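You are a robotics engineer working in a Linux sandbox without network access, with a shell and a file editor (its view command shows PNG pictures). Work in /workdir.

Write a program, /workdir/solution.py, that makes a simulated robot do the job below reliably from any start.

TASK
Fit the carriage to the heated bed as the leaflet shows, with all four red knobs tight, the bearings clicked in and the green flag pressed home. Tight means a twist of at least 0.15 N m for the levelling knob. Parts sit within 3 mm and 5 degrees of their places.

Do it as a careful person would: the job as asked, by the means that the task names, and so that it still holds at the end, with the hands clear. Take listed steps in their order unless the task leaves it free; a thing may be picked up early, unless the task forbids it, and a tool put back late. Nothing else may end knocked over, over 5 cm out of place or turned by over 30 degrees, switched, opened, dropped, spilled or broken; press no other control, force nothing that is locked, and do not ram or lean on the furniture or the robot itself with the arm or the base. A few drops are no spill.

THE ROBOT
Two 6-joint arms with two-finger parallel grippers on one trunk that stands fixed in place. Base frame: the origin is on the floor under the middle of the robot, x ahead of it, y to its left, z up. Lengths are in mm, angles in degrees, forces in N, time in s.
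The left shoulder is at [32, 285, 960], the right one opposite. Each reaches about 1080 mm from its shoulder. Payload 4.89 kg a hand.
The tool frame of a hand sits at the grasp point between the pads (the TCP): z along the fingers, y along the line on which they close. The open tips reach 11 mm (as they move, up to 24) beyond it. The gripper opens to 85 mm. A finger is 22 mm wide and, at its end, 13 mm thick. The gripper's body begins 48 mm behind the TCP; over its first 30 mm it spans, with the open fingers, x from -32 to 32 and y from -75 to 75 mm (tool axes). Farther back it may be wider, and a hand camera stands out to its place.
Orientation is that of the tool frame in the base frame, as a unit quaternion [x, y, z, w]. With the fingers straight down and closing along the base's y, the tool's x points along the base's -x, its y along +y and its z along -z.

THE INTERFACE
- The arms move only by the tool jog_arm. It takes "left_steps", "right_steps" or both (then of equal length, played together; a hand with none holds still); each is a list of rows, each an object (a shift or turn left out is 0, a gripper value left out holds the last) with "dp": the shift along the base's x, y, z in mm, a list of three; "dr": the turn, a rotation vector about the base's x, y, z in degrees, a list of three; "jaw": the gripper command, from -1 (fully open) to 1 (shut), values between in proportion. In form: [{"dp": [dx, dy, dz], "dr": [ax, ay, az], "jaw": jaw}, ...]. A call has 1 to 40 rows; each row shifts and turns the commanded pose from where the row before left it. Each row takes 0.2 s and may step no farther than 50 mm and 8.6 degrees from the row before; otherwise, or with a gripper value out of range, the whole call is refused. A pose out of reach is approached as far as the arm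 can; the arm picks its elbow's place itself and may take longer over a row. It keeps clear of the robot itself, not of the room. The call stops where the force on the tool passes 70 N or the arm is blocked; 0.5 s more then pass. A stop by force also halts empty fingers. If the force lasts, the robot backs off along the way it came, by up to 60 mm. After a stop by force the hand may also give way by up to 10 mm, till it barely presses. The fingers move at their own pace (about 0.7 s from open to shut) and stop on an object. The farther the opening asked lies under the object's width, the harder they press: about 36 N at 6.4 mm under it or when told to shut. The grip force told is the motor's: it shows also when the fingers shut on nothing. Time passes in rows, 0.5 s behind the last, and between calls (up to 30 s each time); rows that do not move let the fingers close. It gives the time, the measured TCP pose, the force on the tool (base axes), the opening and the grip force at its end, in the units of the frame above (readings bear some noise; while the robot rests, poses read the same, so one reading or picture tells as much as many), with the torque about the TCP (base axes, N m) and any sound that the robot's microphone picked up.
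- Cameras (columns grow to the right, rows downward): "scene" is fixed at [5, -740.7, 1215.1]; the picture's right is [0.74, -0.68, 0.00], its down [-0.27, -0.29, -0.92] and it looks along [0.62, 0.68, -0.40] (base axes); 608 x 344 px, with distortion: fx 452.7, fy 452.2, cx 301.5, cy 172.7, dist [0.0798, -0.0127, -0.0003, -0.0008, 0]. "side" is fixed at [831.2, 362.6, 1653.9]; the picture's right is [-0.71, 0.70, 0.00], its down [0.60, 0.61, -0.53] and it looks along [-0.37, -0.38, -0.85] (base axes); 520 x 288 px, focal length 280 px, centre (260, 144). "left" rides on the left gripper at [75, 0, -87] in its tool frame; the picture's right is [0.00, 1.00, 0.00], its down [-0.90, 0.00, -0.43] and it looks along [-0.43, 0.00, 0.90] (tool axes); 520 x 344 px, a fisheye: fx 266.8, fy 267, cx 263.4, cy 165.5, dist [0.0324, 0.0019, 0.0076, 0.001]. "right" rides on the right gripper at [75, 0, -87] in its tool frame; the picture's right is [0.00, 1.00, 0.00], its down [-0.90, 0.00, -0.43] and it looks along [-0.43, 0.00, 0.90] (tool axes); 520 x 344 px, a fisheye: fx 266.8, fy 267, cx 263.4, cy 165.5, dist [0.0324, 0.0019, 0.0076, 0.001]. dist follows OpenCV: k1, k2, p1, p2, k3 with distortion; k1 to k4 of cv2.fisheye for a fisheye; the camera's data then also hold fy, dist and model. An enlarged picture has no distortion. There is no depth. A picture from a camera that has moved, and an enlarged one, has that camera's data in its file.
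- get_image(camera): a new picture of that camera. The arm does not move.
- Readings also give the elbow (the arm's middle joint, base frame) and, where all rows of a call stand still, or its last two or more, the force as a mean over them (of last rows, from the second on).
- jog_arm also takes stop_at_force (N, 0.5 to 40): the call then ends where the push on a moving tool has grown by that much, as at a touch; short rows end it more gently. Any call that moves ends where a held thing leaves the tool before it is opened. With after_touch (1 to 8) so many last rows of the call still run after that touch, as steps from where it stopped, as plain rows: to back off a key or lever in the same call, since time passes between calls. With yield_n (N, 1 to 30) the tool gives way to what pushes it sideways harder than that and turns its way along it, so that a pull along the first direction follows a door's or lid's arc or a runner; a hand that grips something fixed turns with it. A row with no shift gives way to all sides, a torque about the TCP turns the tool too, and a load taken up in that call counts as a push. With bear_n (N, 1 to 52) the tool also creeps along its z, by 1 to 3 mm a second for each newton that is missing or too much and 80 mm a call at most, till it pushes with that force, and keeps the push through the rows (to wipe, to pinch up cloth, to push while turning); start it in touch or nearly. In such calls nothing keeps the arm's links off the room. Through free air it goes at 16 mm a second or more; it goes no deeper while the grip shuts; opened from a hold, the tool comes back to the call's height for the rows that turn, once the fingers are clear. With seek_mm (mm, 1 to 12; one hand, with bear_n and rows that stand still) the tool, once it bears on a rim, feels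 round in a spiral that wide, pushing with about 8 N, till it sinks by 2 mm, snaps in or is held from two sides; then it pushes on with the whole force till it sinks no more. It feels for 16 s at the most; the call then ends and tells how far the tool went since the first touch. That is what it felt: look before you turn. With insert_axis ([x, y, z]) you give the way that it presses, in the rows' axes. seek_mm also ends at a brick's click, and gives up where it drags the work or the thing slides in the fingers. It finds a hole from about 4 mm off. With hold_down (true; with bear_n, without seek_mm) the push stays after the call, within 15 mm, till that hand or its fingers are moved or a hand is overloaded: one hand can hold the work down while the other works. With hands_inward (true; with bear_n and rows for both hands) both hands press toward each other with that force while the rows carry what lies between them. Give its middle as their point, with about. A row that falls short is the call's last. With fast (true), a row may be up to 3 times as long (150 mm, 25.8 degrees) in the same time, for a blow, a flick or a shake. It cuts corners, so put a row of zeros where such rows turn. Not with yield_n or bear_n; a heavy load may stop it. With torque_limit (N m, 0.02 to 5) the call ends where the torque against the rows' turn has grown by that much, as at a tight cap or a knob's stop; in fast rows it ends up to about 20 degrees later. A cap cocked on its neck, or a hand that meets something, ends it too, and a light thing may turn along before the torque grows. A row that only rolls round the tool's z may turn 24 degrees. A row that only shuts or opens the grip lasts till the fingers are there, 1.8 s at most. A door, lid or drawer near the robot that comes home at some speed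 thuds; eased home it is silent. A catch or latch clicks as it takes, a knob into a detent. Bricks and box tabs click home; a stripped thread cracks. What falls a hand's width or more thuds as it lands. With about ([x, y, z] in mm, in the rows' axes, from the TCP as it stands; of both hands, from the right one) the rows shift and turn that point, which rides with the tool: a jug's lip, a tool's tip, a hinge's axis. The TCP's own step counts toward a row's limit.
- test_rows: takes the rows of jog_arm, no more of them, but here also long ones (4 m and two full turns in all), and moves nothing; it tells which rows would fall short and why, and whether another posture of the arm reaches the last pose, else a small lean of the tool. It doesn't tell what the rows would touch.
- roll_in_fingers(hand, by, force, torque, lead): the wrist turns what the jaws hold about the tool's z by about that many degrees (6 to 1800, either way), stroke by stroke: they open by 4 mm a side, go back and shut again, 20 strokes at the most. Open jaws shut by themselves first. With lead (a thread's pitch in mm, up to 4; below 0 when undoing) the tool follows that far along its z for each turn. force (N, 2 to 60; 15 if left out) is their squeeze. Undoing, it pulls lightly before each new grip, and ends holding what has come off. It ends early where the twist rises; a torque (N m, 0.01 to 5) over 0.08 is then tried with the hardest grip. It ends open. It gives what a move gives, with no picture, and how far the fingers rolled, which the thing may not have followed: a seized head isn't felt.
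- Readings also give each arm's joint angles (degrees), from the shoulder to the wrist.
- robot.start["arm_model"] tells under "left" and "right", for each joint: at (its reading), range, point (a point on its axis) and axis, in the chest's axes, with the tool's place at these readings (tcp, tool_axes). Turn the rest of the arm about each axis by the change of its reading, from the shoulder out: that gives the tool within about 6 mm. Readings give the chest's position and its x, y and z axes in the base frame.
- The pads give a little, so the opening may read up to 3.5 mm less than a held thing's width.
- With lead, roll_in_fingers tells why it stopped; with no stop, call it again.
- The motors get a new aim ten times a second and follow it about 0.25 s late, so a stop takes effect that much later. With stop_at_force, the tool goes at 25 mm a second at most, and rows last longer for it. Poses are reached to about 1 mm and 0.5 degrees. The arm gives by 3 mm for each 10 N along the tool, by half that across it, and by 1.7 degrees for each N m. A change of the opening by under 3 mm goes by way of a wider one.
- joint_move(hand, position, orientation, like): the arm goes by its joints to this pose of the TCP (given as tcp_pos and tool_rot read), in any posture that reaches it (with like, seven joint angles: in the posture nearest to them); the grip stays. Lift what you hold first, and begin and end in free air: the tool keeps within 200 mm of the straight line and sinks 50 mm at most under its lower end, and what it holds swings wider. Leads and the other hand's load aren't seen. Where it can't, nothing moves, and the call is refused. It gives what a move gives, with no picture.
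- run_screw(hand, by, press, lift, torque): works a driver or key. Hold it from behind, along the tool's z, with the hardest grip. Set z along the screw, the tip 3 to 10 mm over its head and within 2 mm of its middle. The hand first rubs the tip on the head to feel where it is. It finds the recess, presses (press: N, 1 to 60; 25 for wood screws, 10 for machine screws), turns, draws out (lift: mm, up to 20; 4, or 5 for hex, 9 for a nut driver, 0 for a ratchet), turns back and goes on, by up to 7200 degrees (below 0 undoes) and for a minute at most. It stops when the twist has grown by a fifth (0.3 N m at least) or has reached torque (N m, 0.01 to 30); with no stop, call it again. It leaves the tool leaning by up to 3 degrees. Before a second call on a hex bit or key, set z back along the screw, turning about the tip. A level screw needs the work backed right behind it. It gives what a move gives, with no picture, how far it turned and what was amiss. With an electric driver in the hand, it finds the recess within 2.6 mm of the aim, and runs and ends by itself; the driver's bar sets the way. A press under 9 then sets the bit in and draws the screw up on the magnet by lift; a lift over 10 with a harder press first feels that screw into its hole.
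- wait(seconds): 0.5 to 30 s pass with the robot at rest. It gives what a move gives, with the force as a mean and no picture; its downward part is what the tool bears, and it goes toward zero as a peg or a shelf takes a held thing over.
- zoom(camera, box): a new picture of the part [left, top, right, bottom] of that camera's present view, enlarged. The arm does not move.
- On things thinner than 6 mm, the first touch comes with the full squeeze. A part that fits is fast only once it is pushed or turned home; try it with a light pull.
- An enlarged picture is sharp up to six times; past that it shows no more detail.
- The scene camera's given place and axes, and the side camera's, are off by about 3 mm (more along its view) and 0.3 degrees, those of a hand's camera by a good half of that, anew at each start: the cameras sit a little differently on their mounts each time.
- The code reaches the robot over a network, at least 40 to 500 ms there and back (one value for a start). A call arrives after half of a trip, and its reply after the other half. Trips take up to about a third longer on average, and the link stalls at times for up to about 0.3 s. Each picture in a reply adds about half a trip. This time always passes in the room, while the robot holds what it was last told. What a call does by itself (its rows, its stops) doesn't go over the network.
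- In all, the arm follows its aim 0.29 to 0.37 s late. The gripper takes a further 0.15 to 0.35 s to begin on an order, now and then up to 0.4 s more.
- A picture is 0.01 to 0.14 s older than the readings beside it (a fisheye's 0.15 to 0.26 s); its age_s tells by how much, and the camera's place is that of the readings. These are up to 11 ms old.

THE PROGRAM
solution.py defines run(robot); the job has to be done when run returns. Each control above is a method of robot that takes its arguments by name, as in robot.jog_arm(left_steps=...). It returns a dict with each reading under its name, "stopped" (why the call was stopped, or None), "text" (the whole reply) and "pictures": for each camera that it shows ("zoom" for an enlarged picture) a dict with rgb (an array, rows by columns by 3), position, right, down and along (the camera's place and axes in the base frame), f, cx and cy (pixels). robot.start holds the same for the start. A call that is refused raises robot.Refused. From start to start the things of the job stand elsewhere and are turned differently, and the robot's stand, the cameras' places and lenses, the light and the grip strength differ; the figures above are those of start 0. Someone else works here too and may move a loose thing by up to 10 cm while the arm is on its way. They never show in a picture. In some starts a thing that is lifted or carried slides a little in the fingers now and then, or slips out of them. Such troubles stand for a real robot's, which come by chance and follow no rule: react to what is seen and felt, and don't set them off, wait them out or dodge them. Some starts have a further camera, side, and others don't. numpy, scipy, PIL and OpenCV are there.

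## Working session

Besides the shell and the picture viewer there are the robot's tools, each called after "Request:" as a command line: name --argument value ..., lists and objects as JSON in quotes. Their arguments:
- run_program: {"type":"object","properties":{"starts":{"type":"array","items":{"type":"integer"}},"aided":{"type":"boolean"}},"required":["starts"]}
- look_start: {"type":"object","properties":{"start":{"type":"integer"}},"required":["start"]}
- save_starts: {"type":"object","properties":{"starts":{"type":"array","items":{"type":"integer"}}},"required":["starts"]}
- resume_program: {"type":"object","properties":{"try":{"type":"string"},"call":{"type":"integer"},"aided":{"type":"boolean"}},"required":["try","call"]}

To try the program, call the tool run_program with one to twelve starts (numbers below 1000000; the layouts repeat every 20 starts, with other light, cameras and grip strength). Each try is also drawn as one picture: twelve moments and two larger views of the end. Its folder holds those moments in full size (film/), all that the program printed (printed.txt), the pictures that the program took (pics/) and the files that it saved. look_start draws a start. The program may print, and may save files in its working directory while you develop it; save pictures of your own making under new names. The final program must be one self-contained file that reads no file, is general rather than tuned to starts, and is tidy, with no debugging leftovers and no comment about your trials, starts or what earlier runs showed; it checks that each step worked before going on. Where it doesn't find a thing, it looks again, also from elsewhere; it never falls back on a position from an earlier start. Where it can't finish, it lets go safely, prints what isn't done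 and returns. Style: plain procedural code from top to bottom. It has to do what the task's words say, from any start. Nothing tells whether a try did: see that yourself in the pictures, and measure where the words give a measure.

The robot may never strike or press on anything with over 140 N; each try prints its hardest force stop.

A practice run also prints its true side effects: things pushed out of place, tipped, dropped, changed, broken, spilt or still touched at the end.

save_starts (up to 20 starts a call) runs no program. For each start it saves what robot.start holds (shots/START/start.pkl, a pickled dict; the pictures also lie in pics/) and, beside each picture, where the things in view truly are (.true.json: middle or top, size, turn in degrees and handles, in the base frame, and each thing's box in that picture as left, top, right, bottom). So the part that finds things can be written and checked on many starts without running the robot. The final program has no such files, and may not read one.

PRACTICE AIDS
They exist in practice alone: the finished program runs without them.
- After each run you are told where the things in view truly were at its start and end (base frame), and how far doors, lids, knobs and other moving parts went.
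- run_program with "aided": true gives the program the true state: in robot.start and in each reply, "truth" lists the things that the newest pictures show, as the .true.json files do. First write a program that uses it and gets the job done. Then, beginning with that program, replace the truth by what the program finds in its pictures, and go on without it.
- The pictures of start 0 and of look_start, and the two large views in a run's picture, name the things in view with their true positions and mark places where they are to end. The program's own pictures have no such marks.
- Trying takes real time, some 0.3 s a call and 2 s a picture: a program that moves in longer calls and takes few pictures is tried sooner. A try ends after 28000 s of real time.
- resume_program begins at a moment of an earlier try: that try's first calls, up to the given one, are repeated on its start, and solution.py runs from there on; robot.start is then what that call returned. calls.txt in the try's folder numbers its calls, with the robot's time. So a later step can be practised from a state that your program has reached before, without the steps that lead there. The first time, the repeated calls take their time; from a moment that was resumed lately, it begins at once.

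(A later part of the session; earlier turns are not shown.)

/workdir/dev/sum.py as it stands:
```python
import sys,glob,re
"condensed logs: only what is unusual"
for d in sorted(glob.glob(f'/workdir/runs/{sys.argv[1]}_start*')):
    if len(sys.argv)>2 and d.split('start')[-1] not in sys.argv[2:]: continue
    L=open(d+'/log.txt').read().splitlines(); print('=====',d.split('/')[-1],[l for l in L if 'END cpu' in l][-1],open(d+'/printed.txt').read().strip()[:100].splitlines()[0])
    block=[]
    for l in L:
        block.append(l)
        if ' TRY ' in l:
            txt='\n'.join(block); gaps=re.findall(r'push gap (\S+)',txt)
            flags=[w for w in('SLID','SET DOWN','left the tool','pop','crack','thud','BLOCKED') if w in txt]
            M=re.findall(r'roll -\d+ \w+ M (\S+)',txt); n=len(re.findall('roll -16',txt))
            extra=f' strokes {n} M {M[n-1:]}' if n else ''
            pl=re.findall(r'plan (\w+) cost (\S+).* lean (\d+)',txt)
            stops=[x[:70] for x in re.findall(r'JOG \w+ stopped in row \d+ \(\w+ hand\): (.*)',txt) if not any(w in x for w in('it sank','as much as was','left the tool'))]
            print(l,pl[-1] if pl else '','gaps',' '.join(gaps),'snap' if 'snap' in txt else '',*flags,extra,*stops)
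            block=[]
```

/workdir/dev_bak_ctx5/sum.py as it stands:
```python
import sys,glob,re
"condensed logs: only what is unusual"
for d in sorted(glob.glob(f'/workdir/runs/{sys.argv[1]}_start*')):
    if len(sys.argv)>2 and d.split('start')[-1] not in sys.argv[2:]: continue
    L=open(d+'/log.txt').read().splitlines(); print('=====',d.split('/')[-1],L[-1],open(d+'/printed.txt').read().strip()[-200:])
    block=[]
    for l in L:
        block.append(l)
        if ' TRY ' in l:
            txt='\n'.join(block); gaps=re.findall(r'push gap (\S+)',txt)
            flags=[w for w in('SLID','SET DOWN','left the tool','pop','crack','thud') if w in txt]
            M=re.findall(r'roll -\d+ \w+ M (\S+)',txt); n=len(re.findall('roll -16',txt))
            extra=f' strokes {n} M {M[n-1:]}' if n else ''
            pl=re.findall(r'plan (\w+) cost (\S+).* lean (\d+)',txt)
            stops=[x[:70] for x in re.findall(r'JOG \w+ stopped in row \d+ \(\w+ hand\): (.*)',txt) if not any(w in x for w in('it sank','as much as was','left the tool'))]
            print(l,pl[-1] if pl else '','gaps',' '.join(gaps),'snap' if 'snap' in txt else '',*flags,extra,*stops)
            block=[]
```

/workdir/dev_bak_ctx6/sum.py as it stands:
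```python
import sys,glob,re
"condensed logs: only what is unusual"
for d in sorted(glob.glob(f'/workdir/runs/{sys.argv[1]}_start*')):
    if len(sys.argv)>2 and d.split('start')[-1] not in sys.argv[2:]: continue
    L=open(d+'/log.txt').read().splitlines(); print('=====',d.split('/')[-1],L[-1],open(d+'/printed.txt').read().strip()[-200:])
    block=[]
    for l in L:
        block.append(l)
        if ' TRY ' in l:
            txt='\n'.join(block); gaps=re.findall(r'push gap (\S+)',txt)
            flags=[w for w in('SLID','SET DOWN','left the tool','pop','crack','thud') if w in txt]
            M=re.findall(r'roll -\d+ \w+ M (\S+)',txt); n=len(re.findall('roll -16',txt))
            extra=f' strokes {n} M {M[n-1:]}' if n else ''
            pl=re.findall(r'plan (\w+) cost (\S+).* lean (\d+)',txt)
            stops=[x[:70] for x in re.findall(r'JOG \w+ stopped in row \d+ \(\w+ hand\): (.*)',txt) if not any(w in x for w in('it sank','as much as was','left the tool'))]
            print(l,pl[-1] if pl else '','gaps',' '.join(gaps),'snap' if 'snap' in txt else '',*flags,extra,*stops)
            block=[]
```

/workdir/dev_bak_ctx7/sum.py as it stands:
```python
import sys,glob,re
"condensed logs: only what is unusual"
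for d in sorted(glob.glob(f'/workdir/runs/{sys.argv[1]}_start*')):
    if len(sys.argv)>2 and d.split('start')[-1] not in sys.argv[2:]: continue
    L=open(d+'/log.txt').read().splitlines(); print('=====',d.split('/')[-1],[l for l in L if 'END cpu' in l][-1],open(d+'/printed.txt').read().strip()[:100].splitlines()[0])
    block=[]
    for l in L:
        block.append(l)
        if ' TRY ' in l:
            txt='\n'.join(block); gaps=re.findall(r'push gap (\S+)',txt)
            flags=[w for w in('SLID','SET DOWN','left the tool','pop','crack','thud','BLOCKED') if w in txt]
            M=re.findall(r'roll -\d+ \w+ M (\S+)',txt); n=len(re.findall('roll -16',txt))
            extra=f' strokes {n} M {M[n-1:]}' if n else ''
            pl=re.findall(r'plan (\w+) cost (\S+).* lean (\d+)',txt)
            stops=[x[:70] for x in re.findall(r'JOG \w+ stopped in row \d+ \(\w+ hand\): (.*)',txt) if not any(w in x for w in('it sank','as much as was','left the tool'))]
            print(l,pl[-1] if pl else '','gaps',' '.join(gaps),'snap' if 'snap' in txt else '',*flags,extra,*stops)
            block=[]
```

Request:
run_program --starts '[160,161,162,163,164,165,167,175,177,179,186,188]'

```text
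start 160: the program ran to its end; ended at 1955 s after 843 calls; force stops 0; side effects: none; picture: runs/031_start160/film.png
truly, at the start (base frame, mm): strain relief middle [566.0, 245.0, 748.0], turned -90.0 degrees; short spacer middle [669.0, -126.0, 747.0], turned -117.0 degrees; long spacer middle [332.0, -199.0, 749.0], turned 62.0 degrees; long spacer middle [422.0, -113.0, 749.0], turned 120.0 degrees; long spacer middle [477.0, -297.0, 749.0], turned 11.0 degrees; bed carriage middle [435.0, 270.0, 751.0], turned 175.0 degrees; linear bearing middle [688.0, 282.0, 747.0], turned -78.0 degrees; linear bearing middle [613.0, -110.0, 747.0], turned 106.0 degrees; linear bearing middle [671.0, -15.0, 747.0], turned -84.0 degrees; levelling knob middle [383.0, -188.0, 745.0], turned 18.0 degrees; levelling knob middle [402.0, -267.0, 745.0], turned 31.0 degrees; levelling knob middle [491.0, -191.0, 745.0], turned 167.0 degrees; levelling knob middle [598.0, -298.0, 745.0], turned -42.0 degrees; end stop flag middle [624.0, 83.0, 766.0], turned -165.0 degrees; bearing rest middle [620.0, 125.0, 749.0], turned -90.0 degrees; bed leaflet middle [828.0, 2.0, 873.0], turned -81.0 degrees
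truly, at the end (base frame, mm): strain relief middle [524.0, 89.0, 754.0], turned -90.0 degrees; short spacer middle [523.0, 98.0, 757.0], turned -25.0 degrees; long spacer middle [367.0, -57.0, 755.0], turned 51.0 degrees; long spacer middle [523.0, -58.0, 755.0], turned 134.0 degrees; long spacer middle [367.0, 99.0, 755.0], turned 54.0 degrees; bed carriage middle [445.0, 21.0, 775.0], turned -90.0 degrees; linear bearing middle [411.0, 21.0, 778.0], turned -90.0 degrees; linear bearing middle [479.0, -11.0, 778.0], turned 90.0 degrees; linear bearing middle [479.0, 53.0, 777.0], turned -90.0 degrees; levelling knob middle [367.0, -57.0, 773.0], turned 14.0 degrees; levelling knob middle [523.0, -58.0, 773.0], turned 7.0 degrees; levelling knob middle [523.0, 98.0, 773.0], turned -27.0 degrees; levelling knob middle [367.0, 99.0, 773.0], turned -52.0 degrees; end stop flag middle [423.0, 71.0, 787.0], turned 90.0 degrees; double gear middle [375.0, 530.0, 749.0], turned -59.0 degrees; gear train base middle [410.0, 730.0, 779.0], turned -90.0 degrees
All parts are fitted.

start 161: the program ran to its end; ended at 1585 s after 779 calls; force stops 0; side effects: none; picture: runs/031_start161/film.png
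truly, at the start (base frame, mm): strain relief middle [559.0, -299.0, 748.0], turned -60.0 degrees; short spacer middle [334.0, -208.0, 747.0], turned 41.0 degrees; long spacer middle [723.0, -333.0, 749.0], turned 64.0 degrees; long spacer middle [363.0, -246.0, 749.0], turned 92.0 degrees; long spacer middle [681.0, 22.0, 749.0], turned -178.0 degrees; bed carriage middle [436.0, 226.0, 751.0], turned -89.0 degrees; linear bearing middle [763.0, 179.0, 747.0], turned 52.0 degrees; linear bearing middle [670.0, 242.0, 747.0], turned -83.0 degrees; linear bearing middle [566.0, 147.0, 747.0], turned -10.0 degrees; levelling knob middle [487.0, -231.0, 745.0], turned 77.0 degrees; levelling knob middle [629.0, -253.0, 745.0], turned 67.0 degrees; levelling knob middle [351.0, -308.0, 745.0], turned 2.0 degrees; levelling knob middle [391.0, -182.0, 745.0], turned 155.0 degrees; end stop flag middle [588.0, -132.0, 758.0], turned -166.0 degrees; bearing rest middle [620.0, 75.0, 749.0], turned -90.0 degrees; heated bed middle [445.0, -30.0, 761.0], turned -90.0 degrees
truly, at the end (base frame, mm): strain relief middle [524.0, 38.0, 754.0], turned -91.0 degrees; short spacer middle [523.0, 48.0, 757.0], turned 124.0 degrees; long spacer middle [366.0, 48.0, 755.0], turned 54.0 degrees; long spacer middle [522.0, -108.0, 755.0], turned 116.0 degrees; long spacer middle [366.0, -108.0, 755.0], turned 125.0 degrees; bed carriage middle [445.0, -30.0, 775.0], turned -90.0 degrees; linear bearing middle [411.0, -31.0, 778.0], turned 90.0 degrees; linear bearing middle [478.0, 2.0, 777.0], turned -90.0 degrees; linear bearing middle [479.0, -62.0, 778.0], turned -89.0 degrees; levelling knob middle [366.0, -108.0, 773.0], turned 70.0 degrees; levelling knob middle [522.0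, -108.0, 773.0], turned 48.0 degrees; levelling knob middle [366.0, 48.0, 773.0], turned 0.0 degrees; levelling knob middle [522.0, 48.0, 773.0], turned 122.0 degrees; end stop flag middle [422.0, 20.0, 787.0], turned -90.0 degrees; gear train base middle [410.0, 680.0, 779.0], turned -90.0 degrees; double gear middle [375.0, 480.0, 749.0], turned -59.0 degrees
All parts are fitted.

start 162: the program ran to its end; ended at 1670 s after 774 calls; force stops 0; side effects: none; picture: runs/031_start162/film.png
truly, at the start (base frame, mm): strain relief middle [711.0, -160.0, 748.0], turned -174.0 degrees; short spacer middle [542.0, 3.0, 747.0], turned -31.0 degrees; long spacer middle [275.0, -231.0, 749.0], turned -117.0 degrees; long spacer middle [428.0, -77.0, 749.0], turned -115.0 degrees; long spacer middle [285.0, -137.0, 749.0], turned 2.0 degrees; bed carriage middle [394.0, 331.0, 751.0], turned 179.0 degrees; linear bearing middle [629.0, -92.0, 747.0], turned 143.0 degrees; linear bearing middle [600.0, 388.0, 747.0], turned -25.0 degrees; linear bearing middle [470.0, -131.0, 747.0], turned -104.0 degrees; levelling knob middle [551.0, -52.0, 745.0], turned -172.0 degrees; levelling knob middle [338.0, -111.0, 745.0], turned -115.0 degrees; levelling knob middle [559.0, -141.0, 745.0], turned -106.0 degrees; levelling knob middle [424.0, -234.0, 745.0], turned -36.0 degrees; end stop flag middle [626.0, 290.0, 758.0], turned -109.0 degrees; bearing rest middle [570.0, 175.0, 749.0], turned -90.0 degrees; bed leaflet middle [755.0, 179.0, 873.0], turned -91.0 degrees
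truly, at the end (base frame, mm): strain relief middle [473.0, 140.0, 754.0], turned -90.0 degrees; short spacer middle [472.0, 149.0, 757.0], turned -31.0 degrees; long spacer middle [317.0, 148.0, 755.0], turned -114.0 degrees; long spacer middle [472.0, -8.0, 755.0], turned 137.0 degrees; long spacer middle [317.0, -8.0, 755.0], turned 48.0 degrees; bed carriage middle [395.0, 71.0, 775.0], turned -90.0 degrees; linear bearing middle [429.0, 103.0, 777.0], turned 91.0 degrees; linear bearing middle [361.0, 71.0, 778.0], turned -89.0 degrees; linear bearing middle [429.0, 39.0, 778.0], turned -90.0 degrees; levelling knob middle [317.0, -8.0, 773.0], turned 112.0 degrees; levelling knob middle [472.0, 148.0, 773.0], turned -172.0 degrees; levelling knob middle [473.0, -8.0, 773.0], turned -152.0 degrees; levelling knob middle [316.0, 148.0, 773.0], turned -29.0 degrees; end stop flag middle [373.0, 121.0, 787.0], turned -90.0 degrees; double gear middle [325.0, 580.0, 749.0], turned -59.0 degrees; gear spacer middle [305.0, 505.0, 753.0], turned 90.0 degrees
All parts are fitted.

start 163: the program ran to its end; ended at 1746 s after 884 calls; force stops 0; side effects: none; picture: runs/031_start163/film.png
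truly, at the start (base frame, mm): strain relief middle [558.0, -140.0, 748.0], turned -177.0 degrees; short spacer middle [492.0, -155.0, 747.0], turned 6.0 degrees; long spacer middle [282.0, -337.0, 749.0], turned 69.0 degrees; long spacer middle [413.0, -366.0, 749.0], turned -167.0 degrees; long spacer middle [533.0, -218.0, 749.0], turned -29.0 degrees; bed carriage middle [325.0, 197.0, 751.0], turned -98.0 degrees; linear bearing middle [475.0, 15.0, 747.0], turned 105.0 degrees; linear bearing middle [585.0, 146.0, 747.0], turned 21.0 degrees; linear bearing middle [407.0, -242.0, 747.0], turned 83.0 degrees; levelling knob middle [252.0, -213.0, 745.0], turned -100.0 degrees; levelling knob middle [318.0, -180.0, 745.0], turned -96.0 degrees; levelling knob middle [527.0, -320.0, 745.0], turned 64.0 degrees; levelling knob middle [433.0, -314.0, 745.0], turned 23.0 degrees; end stop flag middle [598.0, 199.0, 758.0], turned -105.0 degrees; bearing rest middle [520.0, 75.0, 749.0], turned -90.0 degrees; bed leaflet middle [705.0, -138.0, 873.0], turned -92.0 degrees
truly, at the end (base frame, mm): strain relief middle [423.0, 39.0, 754.0], turned -91.0 degrees; short spacer middle [423.0, 48.0, 757.0], turned 95.0 degrees; long spacer middle [266.0, -108.0, 755.0], turned 100.0 degrees; long spacer middle [267.0, 48.0, 755.0], turned -95.0 degrees; long spacer middle [422.0, -108.0, 755.0], turned -28.0 degrees; bed carriage middle [345.0, -29.0, 775.0], turned -90.0 degrees; linear bearing middle [311.0, -29.0, 778.0], turned 90.0 degrees; linear bearing middle [379.0, 2.0, 777.0], turned 89.0 degrees; linear bearing middle [378.0, -62.0, 778.0], turned 90.0 degrees; levelling knob middle [266.0, -108.0, 773.0], turned 108.0 degrees; levelling knob middle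 [423.0, 48.0, 773.0], turned -178.0 degrees; levelling knob middle [267.0, 48.0, 773.0], turned 60.0 degrees; levelling knob middle [422.0, -108.0, 773.0], turned -8.0 degrees; end stop flag middle [323.0, 21.0, 787.0], turned 89.0 degrees; bridge pillar middle [438.0, 590.0, 764.0], turned 90.0 degrees; gear train base middle [310.0, 680.0, 779.0], turned -90.0 degrees
All parts are fitted.

start 164: the program ran to its end; ended at 1690 s after 814 calls; force stops 0; side effects: none; picture: runs/031_start164/film.png
truly, at the start (base frame, mm): strain relief middle [506.0, -115.0, 748.0], turned 11.0 degrees; short spacer middle [427.0, -254.0, 747.0], turned 150.0 degrees; long spacer middle [232.0, -329.0, 749.0], turned 45.0 degrees; long spacer middle [439.0, -180.0, 749.0], turned -148.0 degrees; long spacer middle [224.0, -370.0, 749.0], turned 69.0 degrees; bed carriage middle [351.0, 228.0, 751.0], turned 20.0 degrees; linear bearing middle [656.0, 208.0, 747.0], turned 142.0 degrees; linear bearing middle [472.0, 71.0, 747.0], turned 86.0 degrees; linear bearing middle [456.0, -21.0, 747.0], turned -80.0 degrees; levelling knob middle [253.0, -232.0, 745.0], turned -1.0 degrees; levelling knob middle [503.0, -183.0, 745.0], turned -107.0 degrees; levelling knob middle [342.0, -253.0, 745.0], turned -74.0 degrees; levelling knob middle [324.0, -336.0, 745.0], turned 44.0 degrees; end stop flag middle [550.0, -251.0, 758.0], turned 67.0 degrees; bearing rest middle [534.0, 87.0, 749.0], turned -89.0 degrees; bed leaflet middle [711.0, -137.0, 873.0], turned -101.0 degrees
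truly, at the end (base frame, mm): strain relief middle [424.0, 39.0, 754.0], turned -90.0 degrees; short spacer middle [422.0, 48.0, 757.0], turned 63.0 degrees; long spacer middle [266.0, -108.0, 755.0], turned 43.0 degrees; long spacer middle [422.0, -107.0, 755.0], turned -154.0 degrees; long spacer middle [266.0, 48.0, 755.0], turned 119.0 degrees; bed carriage middle [344.0, -30.0, 775.0], turned -90.0 degrees; linear bearing middle [310.0, -30.0, 778.0], turned -90.0 degrees; linear bearing middle [378.0, -62.0, 778.0], turned 90.0 degrees; linear bearing middle [378.0, 2.0, 777.0], turned -91.0 degrees; levelling knob middle [266.0, -108.0, 773.0], turned -3.0 degrees; levelling knob middle [422.0, 48.0, 773.0], turned -143.0 degrees; levelling knob middle [422.0, -108.0, 773.0], turned -98.0 degrees; levelling knob middle [266.0, 48.0, 773.0], turned -2.0 degrees; end stop flag middle [323.0, 20.0, 787.0], turned 90.0 degrees; bridge pillar middle [438.0, 630.0, 764.0], turned 90.0 degrees; bridge pillar middle [438.0, 590.0, 764.0], turned 90.0 degrees
All parts are fitted.

start 165: the program ran to its end; ended at 1648 s after 799 calls; force stops 0; side effects: none; picture: runs/031_start165/film.png
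truly, at the start (base frame, mm): strain relief middle [578.0, -196.0, 748.0], turned -96.0 degrees; short spacer middle [213.0, -224.0, 747.0], turned 146.0 degrees; long spacer middle [365.0, -292.0, 749.0], turned 69.0 degrees; long spacer middle [302.0, -252.0, 749.0], turned -98.0 degrees; long spacer middle [481.0, -209.0, 749.0], turned -92.0 degrees; bed carriage middle [349.0, 184.0, 751.0], turned 79.0 degrees; linear bearing middle [479.0, -9.0, 747.0], turned -68.0 degrees; linear bearing middle [589.0, 181.0, 748.0], turned -25.0 degrees; linear bearing middle [488.0, -124.0, 747.0], turned -37.0 degrees; levelling knob middle [446.0, -290.0, 745.0], turned -70.0 degrees; levelling knob middle [291.0, -308.0, 745.0], turned -55.0 degrees; levelling knob middle [519.0, -315.0, 745.0], turned -157.0 degrees; levelling knob middle [387.0, -376.0, 745.0], turned 130.0 degrees; end stop flag middle [542.0, 201.0, 758.0], turned 61.0 degrees; bed leaflet middle [731.0, -93.0, 873.0], turned -97.0 degrees; bearing rest middle [546.0, 23.0, 749.0], turned -82.0 degrees
truly, at the end (base frame, mm): strain relief middle [423.0, -11.0, 754.0], turned -90.0 degrees; short spacer middle [422.0, -2.0, 757.0], turned -128.0 degrees; long spacer middle [266.0, -3.0, 755.0], turned -175.0 degrees; long spacer middle [423.0, -158.0, 755.0], turned -69.0 degrees; long spacer middle [267.0, -158.0, 755.0], turned -54.0 degrees; bed carriage middle [345.0, -80.0, 775.0], turned -90.0 degrees; linear bearing middle [379.0, -48.0, 777.0], turned -90.0 degrees; linear bearing middle [311.0, -80.0, 778.0], turned 90.0 degrees; linear bearing middle [379.0, -112.0, 778.0], turned 90.0 degrees; levelling knob middle [422.0, -2.0, 773.0], turned 99.0 degrees; levelling knob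 middle [267.0, -158.0, 773.0], turned -82.0 degrees; levelling knob middle [423.0, -158.0, 773.0], turned -166.0 degrees; levelling knob middle [266.0, -2.0, 773.0], turned 123.0 degrees; end stop flag middle [323.0, -30.0, 787.0], turned 91.0 degrees; gear train base middle [310.0, 630.0, 779.0], turned -90.0 degrees; bridge pillar middle [438.0, 580.0, 764.0], turned 90.0 degrees
All parts are fitted.

start 167: the program ran to its end; ended at 1844 s after 888 calls; force stops 0; side effects: none; picture: runs/031_start167/film.png
truly, at the start (base frame, mm): strain relief middle [672.0, -218.0, 748.0], turned 7.0 degrees; short spacer middle [478.0, -228.0, 747.0], turned -123.0 degrees; long spacer middle [488.0, -66.0, 749.0], turned -11.0 degrees; long spacer middle [517.0, -132.0, 749.0], turned 93.0 degrees; long spacer middle [582.0, -50.0, 749.0], turned 69.0 degrees; bed carriage middle [424.0, 328.0, 751.0], turned 45.0 degrees; linear bearing middle [666.0, 260.0, 747.0], turned 125.0 degrees; linear bearing middle [584.0, 270.0, 747.0], turned 107.0 degrees; linear bearing middle [579.0, 159.0, 750.0], turned 140.0 degrees; levelling knob middle [458.0, -132.0, 745.0], turned -45.0 degrees; levelling knob middle [355.0, -192.0, 745.0], turned 139.0 degrees; levelling knob middle [672.0, -162.0, 745.0], turned -108.0 degrees; levelling knob middle [655.0, -12.0, 745.0], turned -91.0 degrees; end stop flag middle [632.0, 163.0, 764.0], turned -172.0 degrees; bearing rest middle [620.0, 175.0, 749.0], turned -90.0 degrees; bed leaflet middle [834.0, 118.0, 873.0], turned -85.0 degrees
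truly, at the end (base frame, mm): strain relief middle [525.0, 139.0, 754.0], turned -90.0 degrees; short spacer middle [524.0, 148.0, 757.0], turned -30.0 degrees; long spacer middle [523.0, -8.0, 755.0], turned 18.0 degrees; long spacer middle [367.0, 148.0, 755.0], turned 69.0 degrees; long spacer middle [367.0, -8.0, 755.0], turned 65.0 degrees; bed carriage middle [445.0, 70.0, 775.0], turned -90.0 degrees; linear bearing middle [411.0, 70.0, 778.0], turned 90.0 degrees; linear bearing middle [479.0, 102.0, 777.0], turned 90.0 degrees; linear bearing middle [479.0, 38.0, 778.0], turned 90.0 degrees; levelling knob middle [523.0, 148.0, 773.0], turned -83.0 degrees; levelling knob middle [523.0, -8.0, 773.0], turned 123.0 degrees; levelling knob middle [367.0, 148.0, 773.0], turned 168.0 degrees; levelling knob middle [367.0, -8.0, 773.0], turned -173.0 degrees; end stop flag middle [423.0, 120.0, 787.0], turned 89.0 degrees; double gear middle [375.0, 580.0, 749.0], turned -59.0 degrees; gear spacer middle [355.0, 505.0, 753.0], turned 90.0 degrees
All parts are fitted.

start 175: the program ran to its end; ended at 1703 s after 774 calls; force stops 0; side effects: none; picture: runs/031_start175/film.png
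truly, at the start (base frame, mm): strain relief middle [661.0, -221.0, 748.0], turned 171.0 degrees; short spacer middle [251.0, -261.0, 747.0], turned 75.0 degrees; long spacer middle [509.0, 196.0, 749.0], turned 148.0 degrees; long spacer middle [606.0, -112.0, 749.0], turned 67.0 degrees; long spacer middle [395.0, -221.0, 749.0], turned 99.0 degrees; bed carriage middle [368.0, 244.0, 751.0], turned -81.0 degrees; linear bearing middle [565.0, 208.0, 751.0], turned 9.0 degrees; linear bearing middle [588.0, 326.0, 747.0], turned -45.0 degrees; linear bearing middle [627.0, 36.0, 755.0], turned -82.0 degrees; levelling knob middle [382.0, -163.0, 745.0], turned 16.0 degrees; levelling knob middle [314.0, -269.0, 745.0], turned -149.0 degrees; levelling knob middle [526.0, -137.0, 745.0], turned 175.0 degrees; levelling knob middle [527.0, -220.0, 745.0], turned 68.0 degrees; end stop flag middle [539.0, -30.0, 758.0], turned -150.0 degrees; bearing rest middle [620.0, 84.0, 749.0], turned -82.0 degrees; bed leaflet middle [783.0, 72.0, 873.0], turned -89.0 degrees
truly, at the end (base frame, mm): strain relief middle [474.0, 89.0, 754.0], turned -90.0 degrees; short spacer middle [472.0, 97.0, 757.0], turned 165.0 degrees; long spacer middle [472.0, -59.0, 755.0], turned -141.0 degrees; long spacer middle [316.0, 97.0, 755.0], turned 152.0 degrees; long spacer middle [316.0, -59.0, 755.0], turned 99.0 degrees; bed carriage middle [394.0, 19.0, 775.0], turned -90.0 degrees; linear bearing middle [428.0, 51.0, 777.0], turned -90.0 degrees; linear bearing middle [360.0, 19.0, 778.0], turned -90.0 degrees; linear bearing middle [428.0, -13.0, 778.0], turned -90.0 degrees; levelling knob middle [472.0, 98.0, 773.0], turned -173.0 degrees; levelling knob middle [316.0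, 98.0, 773.0], turned -86.0 degrees; levelling knob middle [316.0, -58.0, 773.0], turned 141.0 degrees; levelling knob middle [472.0, -58.0, 773.0], turned -101.0 degrees; end stop flag middle [373.0, 69.0, 787.0], turned -89.0 degrees; double gear middle [325.0, 530.0, 749.0], turned -59.0 degrees; gear train base middle [360.0, 730.0, 779.0], turned -90.0 degrees
All parts are fitted.

start 177: the program ran to its end; ended at 1602 s after 835 calls; force stops 0; side effects: none; picture: runs/031_start177/film.png
truly, at the start (base frame, mm): strain relief middle [557.0, -129.0, 748.0], turned -3.0 degrees; short spacer middle [387.0, -149.0, 747.0], turned 0.0 degrees; long spacer middle [433.0, -146.0, 749.0], turned 165.0 degrees; long spacer middle [486.0, -150.0, 749.0], turned -122.0 degrees; long spacer middle [682.0, -276.0, 749.0], turned 10.0 degrees; bed carriage middle [473.0, 282.0, 751.0], turned -103.0 degrees; linear bearing middle [718.0, 69.0, 751.0], turned 163.0 degrees; linear bearing middle [625.0, 338.0, 747.0], turned 18.0 degrees; linear bearing middle [677.0, -170.0, 747.0], turned -161.0 degrees; levelling knob middle [551.0, -225.0, 745.0], turned 171.0 degrees; levelling knob middle [398.0, -201.0, 745.0], turned -93.0 degrees; levelling knob middle [695.0, -106.0, 745.0], turned 133.0 degrees; levelling knob middle [528.0, -300.0, 745.0], turned 54.0 degrees; end stop flag middle [744.0, 237.0, 758.0], turned 11.0 degrees; heated bed middle [495.0, 20.0, 761.0], turned -90.0 degrees; bearing rest middle [676.0, 95.0, 749.0], turned -85.0 degrees
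truly, at the end (base frame, mm): strain relief middle [574.0, 89.0, 754.0], turned -90.0 degrees; short spacer middle [572.0, 98.0, 757.0], turned -82.0 degrees; long spacer middle [417.0, -59.0, 755.0], turned -144.0 degrees; long spacer middle [572.0, -58.0, 755.0], turned -116.0 degrees; long spacer middle [416.0, 98.0, 755.0], turned 15.0 degrees; bed carriage middle [494.0, 21.0, 775.0], turned -90.0 degrees; linear bearing middle [528.0, -11.0, 778.0], turned 90.0 degrees; linear bearing middle [460.0, 21.0, 778.0], turned -90.0 degrees; linear bearing middle [528.0, 53.0, 777.0], turned -90.0 degrees; levelling knob middle [573.0, -58.0, 773.0], turned 142.0 degrees; levelling knob middle [417.0, -58.0, 773.0], turned -122.0 degrees; levelling knob middle [572.0, 98.0, 773.0], turned 169.0 degrees; levelling knob middle [416.0, 98.0, 773.0], turned 37.0 degrees; end stop flag middle [472.0, 71.0, 787.0], turned -90.0 degrees; double gear middle [425.0, 530.0, 749.0], turned -59.0 degrees; gear train base middle [460.0, 730.0, 779.0], turned -90.0 degrees
All parts are fitted.

start 179: the program ran to its end; ended at 1636 s after 826 calls; force stops 0; side effects: none; picture: runs/031_start179/film.png
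truly, at the start (base frame, mm): strain relief middle [588.0, -325.0, 748.0], turned -74.0 degrees; short spacer middle [374.0, -265.0, 747.0], turned 179.0 degrees; long spacer middle [413.0, -214.0, 749.0], turned -32.0 degrees; long spacer middle [618.0, -155.0, 749.0], turned -24.0 degrees; long spacer middle [611.0, -249.0, 749.0], turned 54.0 degrees; bed carriage middle [380.0, 157.0, 751.0], turned -1.0 degrees; linear bearing middle [579.0, -164.0, 753.0], turned -76.0 degrees; linear bearing middle [559.0, -38.0, 755.0], turned -89.0 degrees; linear bearing middle [555.0, 119.0, 747.0], turned -165.0 degrees; levelling knob middle [359.0, -366.0, 745.0], turned -57.0 degrees; levelling knob middle [288.0, -347.0, 745.0], turned 141.0 degrees; levelling knob middle [506.0, -301.0, 745.0], turned 48.0 degrees; levelling knob middle [307.0, -261.0, 745.0], turned 82.0 degrees; end stop flag middle [268.0, -19.0, 758.0], turned -155.0 degrees; bed leaflet middle [747.0, -40.0, 873.0], turned -91.0 degrees; bearing rest middle [560.0, -66.0, 749.0], turned -89.0 degrees
truly, at the end (base frame, mm): strain relief middle [474.0, -10.0, 754.0], turned -90.0 degrees; short spacer middle [473.0, -1.0, 757.0], turned -80.0 degrees; long spacer middle [473.0, -158.0, 755.0], turned -70.0 degrees; long spacer middle [317.0, -157.0, 755.0], turned -12.0 degrees; long spacer middle [318.0, -2.0, 755.0], turned 131.0 degrees; bed carriage middle [395.0, -80.0, 775.0], turned -90.0 degrees; linear bearing middle [429.0, -48.0, 777.0], turned -90.0 degrees; linear bearing middle [429.0, -112.0, 778.0], turned -89.0 degrees; linear bearing middle [361.0, -80.0, 778.0], turned 90.0 degrees; levelling knob middle [317.0, -1.0, 773.0], turned -36.0 degrees; levelling knob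 middle [473.0, -157.0, 773.0], turned 112.0 degrees; levelling knob middle [317.0, -157.0, 773.0], turned 26.0 degrees; levelling knob middle [473.0, -1.0, 773.0], turned 130.0 degrees; end stop flag middle [374.0, -30.0, 787.0], turned -90.0 degrees; gear train base middle [360.0, 630.0, 779.0], turned -90.0 degrees; bridge pillar middle [488.0, 580.0, 764.0], turned 90.0 degrees
All parts are fitted.

start 186: the program ran to its end; ended at 1876 s after 761 calls; force stops 0; side effects: none; picture: runs/031_start186/film.png
truly, at the start (base frame, mm): strain relief middle [520.0, -49.0, 748.0], turned 171.0 degrees; short spacer middle [622.0, -59.0, 747.0], turned -136.0 degrees; long spacer middle [516.0, -148.0, 749.0], turned -32.0 degrees; long spacer middle [562.0, -158.0, 749.0], turned -129.0 degrees; long spacer middle [669.0, -63.0, 749.0], turned -62.0 degrees; bed carriage middle [813.0, 350.0, 751.0], turned -48.0 degrees; linear bearing middle [735.0, 45.0, 747.0], turned -138.0 degrees; linear bearing middle [722.0, -48.0, 747.0], turned -171.0 degrees; linear bearing middle [946.0, 277.0, 747.0], turned -11.0 degrees; levelling knob middle [597.0, -117.0, 745.0], turned 135.0 degrees; levelling knob middle [491.0, 77.0, 745.0], turned 151.0 degrees; levelling knob middle [405.0, -13.0, 745.0], turned -46.0 degrees; levelling knob middle [571.0, -12.0, 745.0], turned 33.0 degrees; end stop flag middle [582.0, -219.0, 758.0], turned 150.0 degrees; heated bed middle [647.0, 159.0, 761.0], turned -135.0 degrees; bed leaflet middle [880.0, -142.0, 873.0], turned -143.0 degrees
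truly, at the end (base frame, mm): strain relief middle [752.0, 151.0, 754.0], turned -135.0 degrees; short spacer middle [757.0, 158.0, 757.0], turned -54.0 degrees; long spacer middle [647.0, 269.0, 755.0], turned 18.0 degrees; long spacer middle [536.0, 159.0, 755.0], turned -138.0 degrees; long spacer middle [646.0, 48.0, 755.0], turned -117.0 degrees; bed carriage middle [647.0, 159.0, 775.0], turned -135.0 degrees; linear bearing middle [648.0, 112.0, 778.0], turned 45.0 degrees; linear bearing middle [694.0, 158.0, 777.0], turned -135.0 degrees; linear bearing middle [623.0, 183.0, 778.0], turned 45.0 degrees; levelling knob middle [647.0, 49.0, 773.0], turned -180.0 degrees; levelling knob middle [757.0, 159.0, 773.0], turned 104.0 degrees; levelling knob middle [647.0, 269.0, 773.0], turned -148.0 degrees; levelling knob middle [537.0, 159.0, 773.0], turned 17.0 degrees; end stop flag middle [667.0, 210.0, 787.0], turned -133.0 degrees
All parts are fitted.

start 188: the program ran to its end; ended at 1948 s after 782 calls; force stops 0; side effects: none; picture: runs/031_start188/film.png
truly, at the start (base frame, mm): strain relief middle [562.0, -161.0, 748.0], turned 76.0 degrees; short spacer middle [441.0, -109.0, 747.0], turned 22.0 degrees; long spacer middle [486.0, -162.0, 749.0], turned 3.0 degrees; long spacer middle [542.0, -93.0, 749.0], turned 42.0 degrees; long spacer middle [609.0, -70.0, 749.0], turned -143.0 degrees; bed carriage middle [740.0, 264.0, 751.0], turned 31.0 degrees; linear bearing middle [708.0, -6.0, 754.0], turned -44.0 degrees; linear bearing middle [944.0, 125.0, 747.0], turned -143.0 degrees; linear bearing middle [801.0, 123.0, 747.0], turned -136.0 degrees; levelling knob middle [400.0, -63.0, 745.0], turned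 -123.0 degrees; levelling knob middle [442.0, -223.0, 745.0], turned 75.0 degrees; levelling knob middle [470.0, -18.0, 745.0], turned 69.0 degrees; levelling knob middle [350.0, 4.0, 745.0], turned 144.0 degrees; end stop flag middle [525.0, -122.0, 758.0], turned 52.0 degrees; heated bed middle [576.0, 88.0, 761.0], turned -135.0 degrees; gear spacer middle [820.0, 459.0, 753.0], turned 45.0 degrees
truly, at the end (base frame, mm): strain relief middle [681.0, 81.0, 754.0], turned -135.0 degrees; short spacer middle [687.0, 88.0, 757.0], turned 53.0 degrees; long spacer middle [576.0, 198.0, 755.0], turned 57.0 degrees; long spacer middle [466.0, 88.0, 755.0], turned -78.0 degrees; long spacer middle [577.0, -22.0, 755.0], turned -137.0 degrees; bed carriage middle [576.0, 88.0, 775.0], turned -135.0 degrees; linear bearing middle [578.0, 41.0, 778.0], turned 45.0 degrees; linear bearing middle [552.0, 112.0, 778.0], turned -135.0 degrees; linear bearing middle [623.0, 87.0, 777.0], turned -136.0 degrees; levelling knob middle [466.0, 88.0, 773.0], turned -144.0 degrees; levelling knob middle [576.0, 198.0, 773.0], turned 140.0 degrees; levelling knob middle [687.0, 88.0, 773.0], turned 36.0 degrees; levelling knob middle [577.0, -23.0, 773.0], turned 113.0 degrees; end stop flag middle [596.0, 139.0, 787.0], turned -135.0 degrees
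All parts are fitted.
```

```bash
cd /workdir; python3 dev/sum.py 031 | grep -E "=====|FAILED|SLID|SET DOWN|left the tool|pop|crack|thud|BLOCKED" | cut -c1-190
```

```text
===== 031_start160 1954 END cpu 80 clicks 4 All parts are fitted.
1577 TRY bearing FAILED ('left', '7.3', '0') gaps   left the tool 
1795 TRY bearing FAILED ('left', '7.6', '10') gaps 0.2 1.4 1.6 -0.5 -0.5 1.4 -0.6 -0.3  
===== 031_start161 1585 END cpu 60 clicks 4 All parts are fitted.
1512 TRY bearing ok ('left', '9.4', '32') gaps 4.0 1.2 -0.5 snap SLID 
===== 031_start162 1670 END cpu 54 clicks 4 All parts are fitted.
===== 031_start163 1746 END cpu 68 clicks 4 All parts are fitted.
481 TRY knob FAILED ('right', '1.3', '0') gaps   left the tool 
731 TRY knob FAILED ('right', '4.2', '10') gaps   
1032 TRY knob FAILED ('right', '0.9', '0') gaps   left the tool 
1478 TRY knob ok ('right', '1.1', '0') gaps -0.8  SLID  strokes 8 M ['-0.31']
1531 TRY bearing ok ('right', '4.9', '0') gaps 0.1 -0.6 snap pop 
===== 031_start164 1690 END cpu 74 clicks 4 All parts are fitted.
181 TRY short spacer FAILED  gaps   
===== 031_start165 1648 END cpu 64 clicks 4 All parts are fitted.
===== 031_start167 1844 END cpu 86 clicks 4 All parts are fitted.
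142 TRY strain relief FAILED ('right', '4.9', '0') gaps   
280 TRY long spacer FAILED ('left', '2.0', '0') gaps   
1566 TRY bearing ok ('left', '13.8', '21') gaps -9.5 0.5 snap SLID 
1672 TRY bearing FAILED ('left', '10.1', '8') gaps   
1749 TRY bearing FAILED ('left', '10.8', '13') gaps 1.2 1.8 snap 
===== 031_start175 1703 END cpu 54 clicks 4 All parts are fitted.
1629 TRY bearing ok ('left', '4.7', '0') gaps 1.1 0.1 snap pop 
===== 031_start177 1602 END cpu 57 clicks 4 All parts are fitted.
472 TRY knob FAILED ('right', '1.5', '0') gaps   left the tool 
1405 TRY bearing ok ('left', '6.7', '8') gaps 0.5 -0.1 snap pop 
1536 TRY bearing ok ('left', '4.6', '0') gaps 0.8 -0.1 snap pop 
===== 031_start179 1636 END cpu 67 clicks 4 All parts are fitted.
270 TRY long spacer FAILED ('right', '2.5', '0') gaps   
1504 TRY bearing ok ('right', '11.2', '21') gaps -10.0 -0.6 snap SLID 
===== 031_start186 1876 END cpu 59 clicks 4 All parts are fitted.
===== 031_start188 1948 END cpu 81 clicks 4 All parts are fitted.
1594 TRY bearing FAILED ('left', '12.1', '20') gaps   left the tool 
1700 TRY bearing ok ('left', '11.9', '0') gaps -4.3 -0.3 snap SLID 
```

```bash
cd /workdir; echo 160; awk '$1>=1577 && $1<=1900' runs/031_start160/log.txt | cut -c1-230; echo 167; awk '$1>=1490 && $1<=1790' runs/031_start167/log.txt | cut -c1-230
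```

```text
160
1577   pick False open 20.8
1577 TRY bearing FAILED
1584   stock #89 cpu 1 [('fl', 0.45), ('be', 0.43), ('be', 0.31)]
1594   locate bearing #91 sc 0.31 True [670.5,-14.9,747.4][-74.2,65.9,74.2] top 754.9 cpu 1
1594   plan left cost 8.9 w 15 open 26 lean 8 at [673.5,-14.6,768.8] cpu 10
1610     pick_up #92 share 0.70 col 1.00
1614     pick_up #93 share 0.90 col 1.00
1624   pick True open 14.8
1627   inhand #94 steady 0.81  d [0.0,-0.0,0.0][-0.0,-0.1,0.0]
1627   base #95 0.83 [-0.6,-0.2,-0.0][-0.0,0.0,0.0]
1642     JOG left touch ['heard: snap'] [478.6,52.7,798.4] open 14.8 F [-0.9, 0.1, -0.8]
1642   push gap 0.4 xy [-0.2,-0.2] F [-0.21, -0.04, -0.26] clicks 2
1660   push gap -0.5 xy [0.8,-0.5] F [0.07, -0.1, 0.03] clicks 2
1662   press_home True
1662   click_in True 2
1662 TRY bearing ok
1672   locate bearing #97 sc 0.43 True [688.2,281.8,747.4][-77.8,63.3,77.8] top 754.9 cpu 0
1672   plan left cost 7.6 w 15 open 26 lean 10 at [688.9,278.2,768.2] cpu 3
1683     pick_up #98 share 0.86 col 1.00
1687     pick_up #99 share 0.94 col 1.00
1696   pick True open 15.0
1700   inhand #100 steady 0.82  d [-1.2,-0.7,-0.0][-0.0,-0.2,0.4]
1700   base #101 0.85 [0.2,-0.3,0.0][0.0,-0.0,0.0]
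1716   push gap 0.2 xy [-0.0,0.6] F [-0.12, -0.18, -0.3] clicks 2
1734   push gap 1.4 xy [-0.7,0.5] F [-0.05, -0.28, -0.04] clicks 2
1736   press_home True
1743   push gap 1.6 xy [0.6,-1.2] F [-0.1, -0.05, 0.01] clicks 2
1745   press_home False
1753   push gap -0.5 xy [0.8,-0.5] F [0.39, -0.37, 0.0] clicks 2
1755   press_home True
1763   push gap -0.5 xy [-1.1,0.6] F [-0.04, 0.26, -0.23] clicks 2
1765   press_home True
1773   push gap 1.4 xy [0.2,-0.3] F [-0.39, -0.28, -0.09] clicks 2
1775   press_home True
1783   push gap -0.6 xy [0.4,0.1] F [0.53, -0.39, -0.13] clicks 2
1785   press_home True
1793   push gap -0.3 xy [-0.1,-0.2] F [0.36, 0.42, -0.03] clicks 2
1795   press_home True
1795   click_in False 2
1795 TRY bearing FAILED
1800   stock #102 cpu 1 [('fl', 0.45), ('be', 0.25)]
1810   locate bearing #104 sc 0.25 True [411.1,22.4,778.6][-69.2,59.8,64.5] top 787.9 cpu 1
1810   plan left cost 10.8 w 15 open 21 lean 0 at [411.1,22.4,797.9] cpu 6
1827     pick_up #105 share 0.96 col 0.99
1831     pick_up #106 share 0.97 col 1.00
1840   pick True open 14.8
1843   inhand #107 steady 0.69  d [-0.9,-0.7,-0.0][-0.0,-0.4,-0.4]
1843   base #108 0.72 [0.0,0.3,-0.0][0.0,0.0,0.0]
1858   push gap 0.4 xy [-0.3,-0.7] F [0.51, 0.05, -0.45] clicks 2
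1876     JOG left touch ['heard: snap'] [411.8,19.6,808.5] open 0.0 F [0.0, -0.1, 1.2]
1876   push gap -0.3 xy [1.4,-0.4] F [-0.04, -0.23, -0.11] clicks 3
1878   press_home True
1878   click_in True 3
1878 TRY bearing ok
1887   locate flag #110 sc 0.45 True [624.3,83.2,746.7][-0.1,0.3,14.7] top 782.7 cpu 1
1887   plan left cost 3.6 w 18 open 29 lean 0 at [624.4,83.2,783.7] cpu 0
1894     pick_up #111 share 0.95 col 1.00
1898     pick_up #112 share 0.83 col 1.00
167
1495   locate bearing #90 sc 0.39 True [578.5,159.8,747.6][-104.4,37.5,104.4] top 755.1 cpu 2
1495   plan left cost 13.8 w 15 open 26 lean 21 at [582.9,152.1,770.1] cpu 8
1510     pick_up #91 share 0.68 col 1.00
1514     pick_up #92 share 0.66 col 1.00
1522   pick True open 14.7
1526   inhand #93 steady 0.65 SLID to [-2.7,-0.1,4.0][-0.0,-6.6,-0.2] d [4.7,0.5,0.0][-0.0,-0.2,0.2]
1526   base #94 0.77 [0.0,1.2,-0.0][-0.0,0.0,-0.0]
1528   inhand #95 steady 0.59 SLID to [-1.2,0.0,5.3][-0.1,8.5,0.7] d [1.3,-0.0,0.0][-0.0,0.1,0.0]
1528   base #96 0.69 [-0.5,0.1,-0.0][-0.0,0.0,-0.0]
1532   inhand #97 steady 0.65 SLID to [0.0,0.1,-0.8][-0.0,-3.5,0.1] d [5.9,0.2,-0.0][-0.0,-0.3,0.1]
1532   base #98 0.83 [0.7,-0.1,-0.0][-0.0,0.0,-0.0]
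1548   push gap -9.5 xy [0.2,0.7] F [0.08, 0.2, -0.27] clicks 0
1564     JOG left touch ['heard: snap'] [479.5,36.5,809.5] open 0.0 F [0.8, -0.9, 1.1]
1564   push gap 0.5 xy [-0.3,-2.4] F [0.05, -0.1, -0.02] clicks 1
1566   press_home True
1566   click_in True 1
1566 TRY bearing ok
1575   locate bearing #100 sc 0.42 True [583.2,269.9,747.6][-81.4,60.5,81.4] top 755.1 cpu 0
1575   plan left cost 11.1 w 45.0 open 56.0 lean 32 at [570.9,266.2,768.2] cpu 9
1591     pick_up #101 share 0.90 col 1.00
1595     pick_up #102 share 0.89 col 1.00
1603   pick True open 44.9
1606   inhand #103 steady 0.90  d [-0.1,0.0,0.0][-0.0,-0.0,0.0]
1606   base #104 0.82 [0.3,-0.0,-0.0][-0.0,-0.0,0.0]
1619   push gap 3.5 xy [0.3,-0.7] F [0.33, 0.25, -0.01] clicks 1
1624     JOG left it sank and bears again, or is held from two sides; the commanded pose is now the measured one ['the left tool went since the first touch: [-0.2, 0.8, -1.9]'] [479.7,102.1,802.2] open 44.9 F [-0.9, 0.6, 0.9]
1626   push gap 1.4 xy [0.1,0.2] F [-0.63, 0.64, 7.22] clicks 1
1640     JOG left touch ['heard: snap'] [479.5,102.0,809.5] open 0.0 F [-0.5, -0.7, 1.7]
1640   push gap 0.4 xy [0.2,-0.1] F [0.19, 0.01, -0.16] clicks 2
1642   press_home True
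1642   click_in True 2
1642 TRY bearing ok
1652   locate bearing #106 sc 0.54 True [665.2,260.4,747.6][-94.0,49.1,94.0] top 755.1 cpu 0
1652   plan left cost 10.1 w 15 open 26 lean 8 at [667.6,262.0,767.8] cpu 4
1666     pick_up #107 share 0.90 col 1.00
1672   pick False open 25.6
1672 TRY bearing FAILED
1678   stock #108 cpu 1 [('fl', 0.43), ('be', 0.43)]
1687   locate bearing #110 sc 0.43 True [665.2,260.4,747.6][-94.1,49.1,94.1] top 755.1 cpu 0
1687   plan left cost 10.8 w 15 open 26 lean 13 at [665.5,265.6,770.5] cpu 6
1702     pick_up #111 share 0.67 col 1.00
1706     pick_up #112 share 0.89 col 1.00
1714   pick True open 14.9
1718   inhand #113 steady 0.89  d [-0.2,-0.4,0.0][0.0,0.4,0.2]
1718   base #114 0.67 [0.1,-0.2,-0.0][0.0,-0.0,-0.0]
1731   push gap 1.2 xy [0.1,0.4] F [0.03, -0.02, -0.32] clicks 2
1748     JOG left touch ['heard: snap'] [411.6,69.5,810.8] open 0.0 F [0.2, -0.4, -0.5]
1748   push gap 1.8 xy [0.5,-0.4] F [-0.22, 0.19, 0.09] clicks 3
1749   press_home False
1749   click_in False 3
1749 TRY bearing FAILED
1755   stock #115 cpu 1 [('fl', 0.43), ('be', 0.18)]
1764   locate bearing #117 sc 0.18 True [411.4,69.5,775.6][-69.1,69.4,69.1] top 783.1 cpu 1
1775   push gap 0.7 xy [1.8,0.3] F [-0.23, 0.08, -0.15] clicks 3
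1777   press_home True
1777   click_in True 3
1777 TRY bearing ok
1785   locate flag #119 sc 0.43 True [631.5,163.5,746.0][0.0,-0.0,8.2] top 782.0 cpu 1
1785   plan left cost 3.7 w 18 open 29 lean 0 at [631.5,163.4,783.1] cpu 0
```

```bash
cd /workdir; echo 179; grep -B14 "1504 TRY" runs/031_start179/log.txt | cut -c1-200; echo 188; grep -B14 "1700 TRY" runs/031_start188/log.txt | cut -c1-200; echo 161;  grep -B16 "1512 TRY" runs/031_start161/log.txt | cut -c1-200; python3 dev/show.py /tmp/a.png 4 330 031_start167 89r 90 91 92 93r 93 95 97
```

```text
179
1423   click_in True 1
1423 TRY bearing ok
1438   locate bearing #94 sc 0.39 True [578.8,-164.2,753.2][-80.1,62.1,79.6] top 760.9 cpu 0
1438   plan right cost 11.2 w 15 open 26 lean 21 at [579.8,-155.8,774.6] cpu 10
1458     pick_up #95 share 0.74 col 1.00
1461     pick_up #96 share 0.80 col 1.00
1469   pick True open 14.7
1472   inhand #97 steady 0.54 SLID to [-3.4,0.4,9.9][-0.0,2.0,0.0] d [5.8,0.6,0.0][0.0,0.4,-0.1]
1472   base #98 0.73 [-0.3,0.1,-0.0][0.0,0.0,-0.0]
1486   push gap -10.0 xy [0.0,0.0] F [-0.27, 0.16, -0.55] clicks 1
1502     JOG right touch ['heard: snap'] [427.9,-45.9,808.9] open 0.0 F [0.4, -0.1, 0.0]
1502   push gap -0.6 xy [-1.1,2.3] F [0.11, 0.24, 0.04] clicks 2
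1504   press_home True
1504   click_in True 2
1504 TRY bearing ok
188
1642   pick True open 14.8
1647   inhand #88 steady 0.67 SLID to [-0.7,0.2,4.7][-0.0,11.4,0.2] d [5.0,0.3,0.0][-0.0,-0.1,0.0]
1647   base #89 0.64 [-0.2,0.3,0.0][-0.0,-0.0,0.0]
1651   inhand #90 steady 0.69 SLID to [-2.0,-0.2,0.7][0.0,-15.5,0.3] d [-3.2,-0.2,-0.0][0.0,-0.1,0.4]
1651   base #91 0.73 [-1.1,0.0,-0.0][-0.0,0.0,0.0]
1656   inhand #92 steady 0.73 SLID to [-1.7,0.2,1.4][0.0,-6.7,0.1] d [6.6,0.2,0.0][0.0,-0.1,-0.1]
1656   base #93 0.72 [0.7,0.1,0.0][-0.0,0.0,-0.0]
1660   inhand #94 steady 0.61 SLID to [-0.9,-0.4,1.9][0.0,-1.7,-0.6] d [3.8,-0.3,0.0][0.0,-0.0,-0.2]
1660   base #95 0.71 [0.6,0.2,0.0][-0.0,0.0,-0.0]
1679   push gap -4.3 xy [-0.7,0.5] F [0.04, 0.01, -0.15] clicks 0
1698     JOG left touch ['heard: snap'] [577.3,41.3,808.6] open 0.0 F [-0.2, 0.2, 1.9]
1698   push gap -0.3 xy [0.7,0.1] F [0.15, 0.15, 0.09] clicks 1
1700   press_home True
1700   click_in True 1
1700 TRY bearing ok
161
1443   press_home True
1443   click_in True 2
1443 TRY bearing ok
1454   locate bearing #92 sc 0.20 True [763.1,179.0,747.4][-40.4,83.3,40.4] top 754.9 cpu 0
1454   plan left cost 9.4 w 45.0 open 56.0 lean 32 at [753.0,186.9,767.9] cpu 4
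1465     pick_up #93 share 0.62 col 1.00
1468     pick_up #94 share 0.63 col 1.00
1476   pick True open 43.9
1481   inhand #95 steady 0.72 SLID to [-3.0,1.4,1.8][-0.0,-20.0,-0.1] d [-1.9,2.0,0.0][0.0,-0.0,-0.2]
1481   base #96 0.76 [0.4,-0.1,-0.0][0.0,-0.0,0.0]
1493   push gap 4.0 xy [-0.1,0.7] F [0.14, 0.19, -0.42] clicks 2
1495     JOG left it sank and bears again, or is held from two sides; the commanded pose is now the measured one ['the left tool went since the first touch: [-0.3, 0.6, -2.5]', 'heard: snap'] [406.9,-
1496   push gap 1.2 xy [-0.2,1.4] F [-0.91, 2.61, 5.16] clicks 3
1510   push gap -0.5 xy [0.2,-0.9] F [0.28, -0.09, -0.25] clicks 3
1512   press_home True
1512   click_in True 3
1512 TRY bearing ok
```

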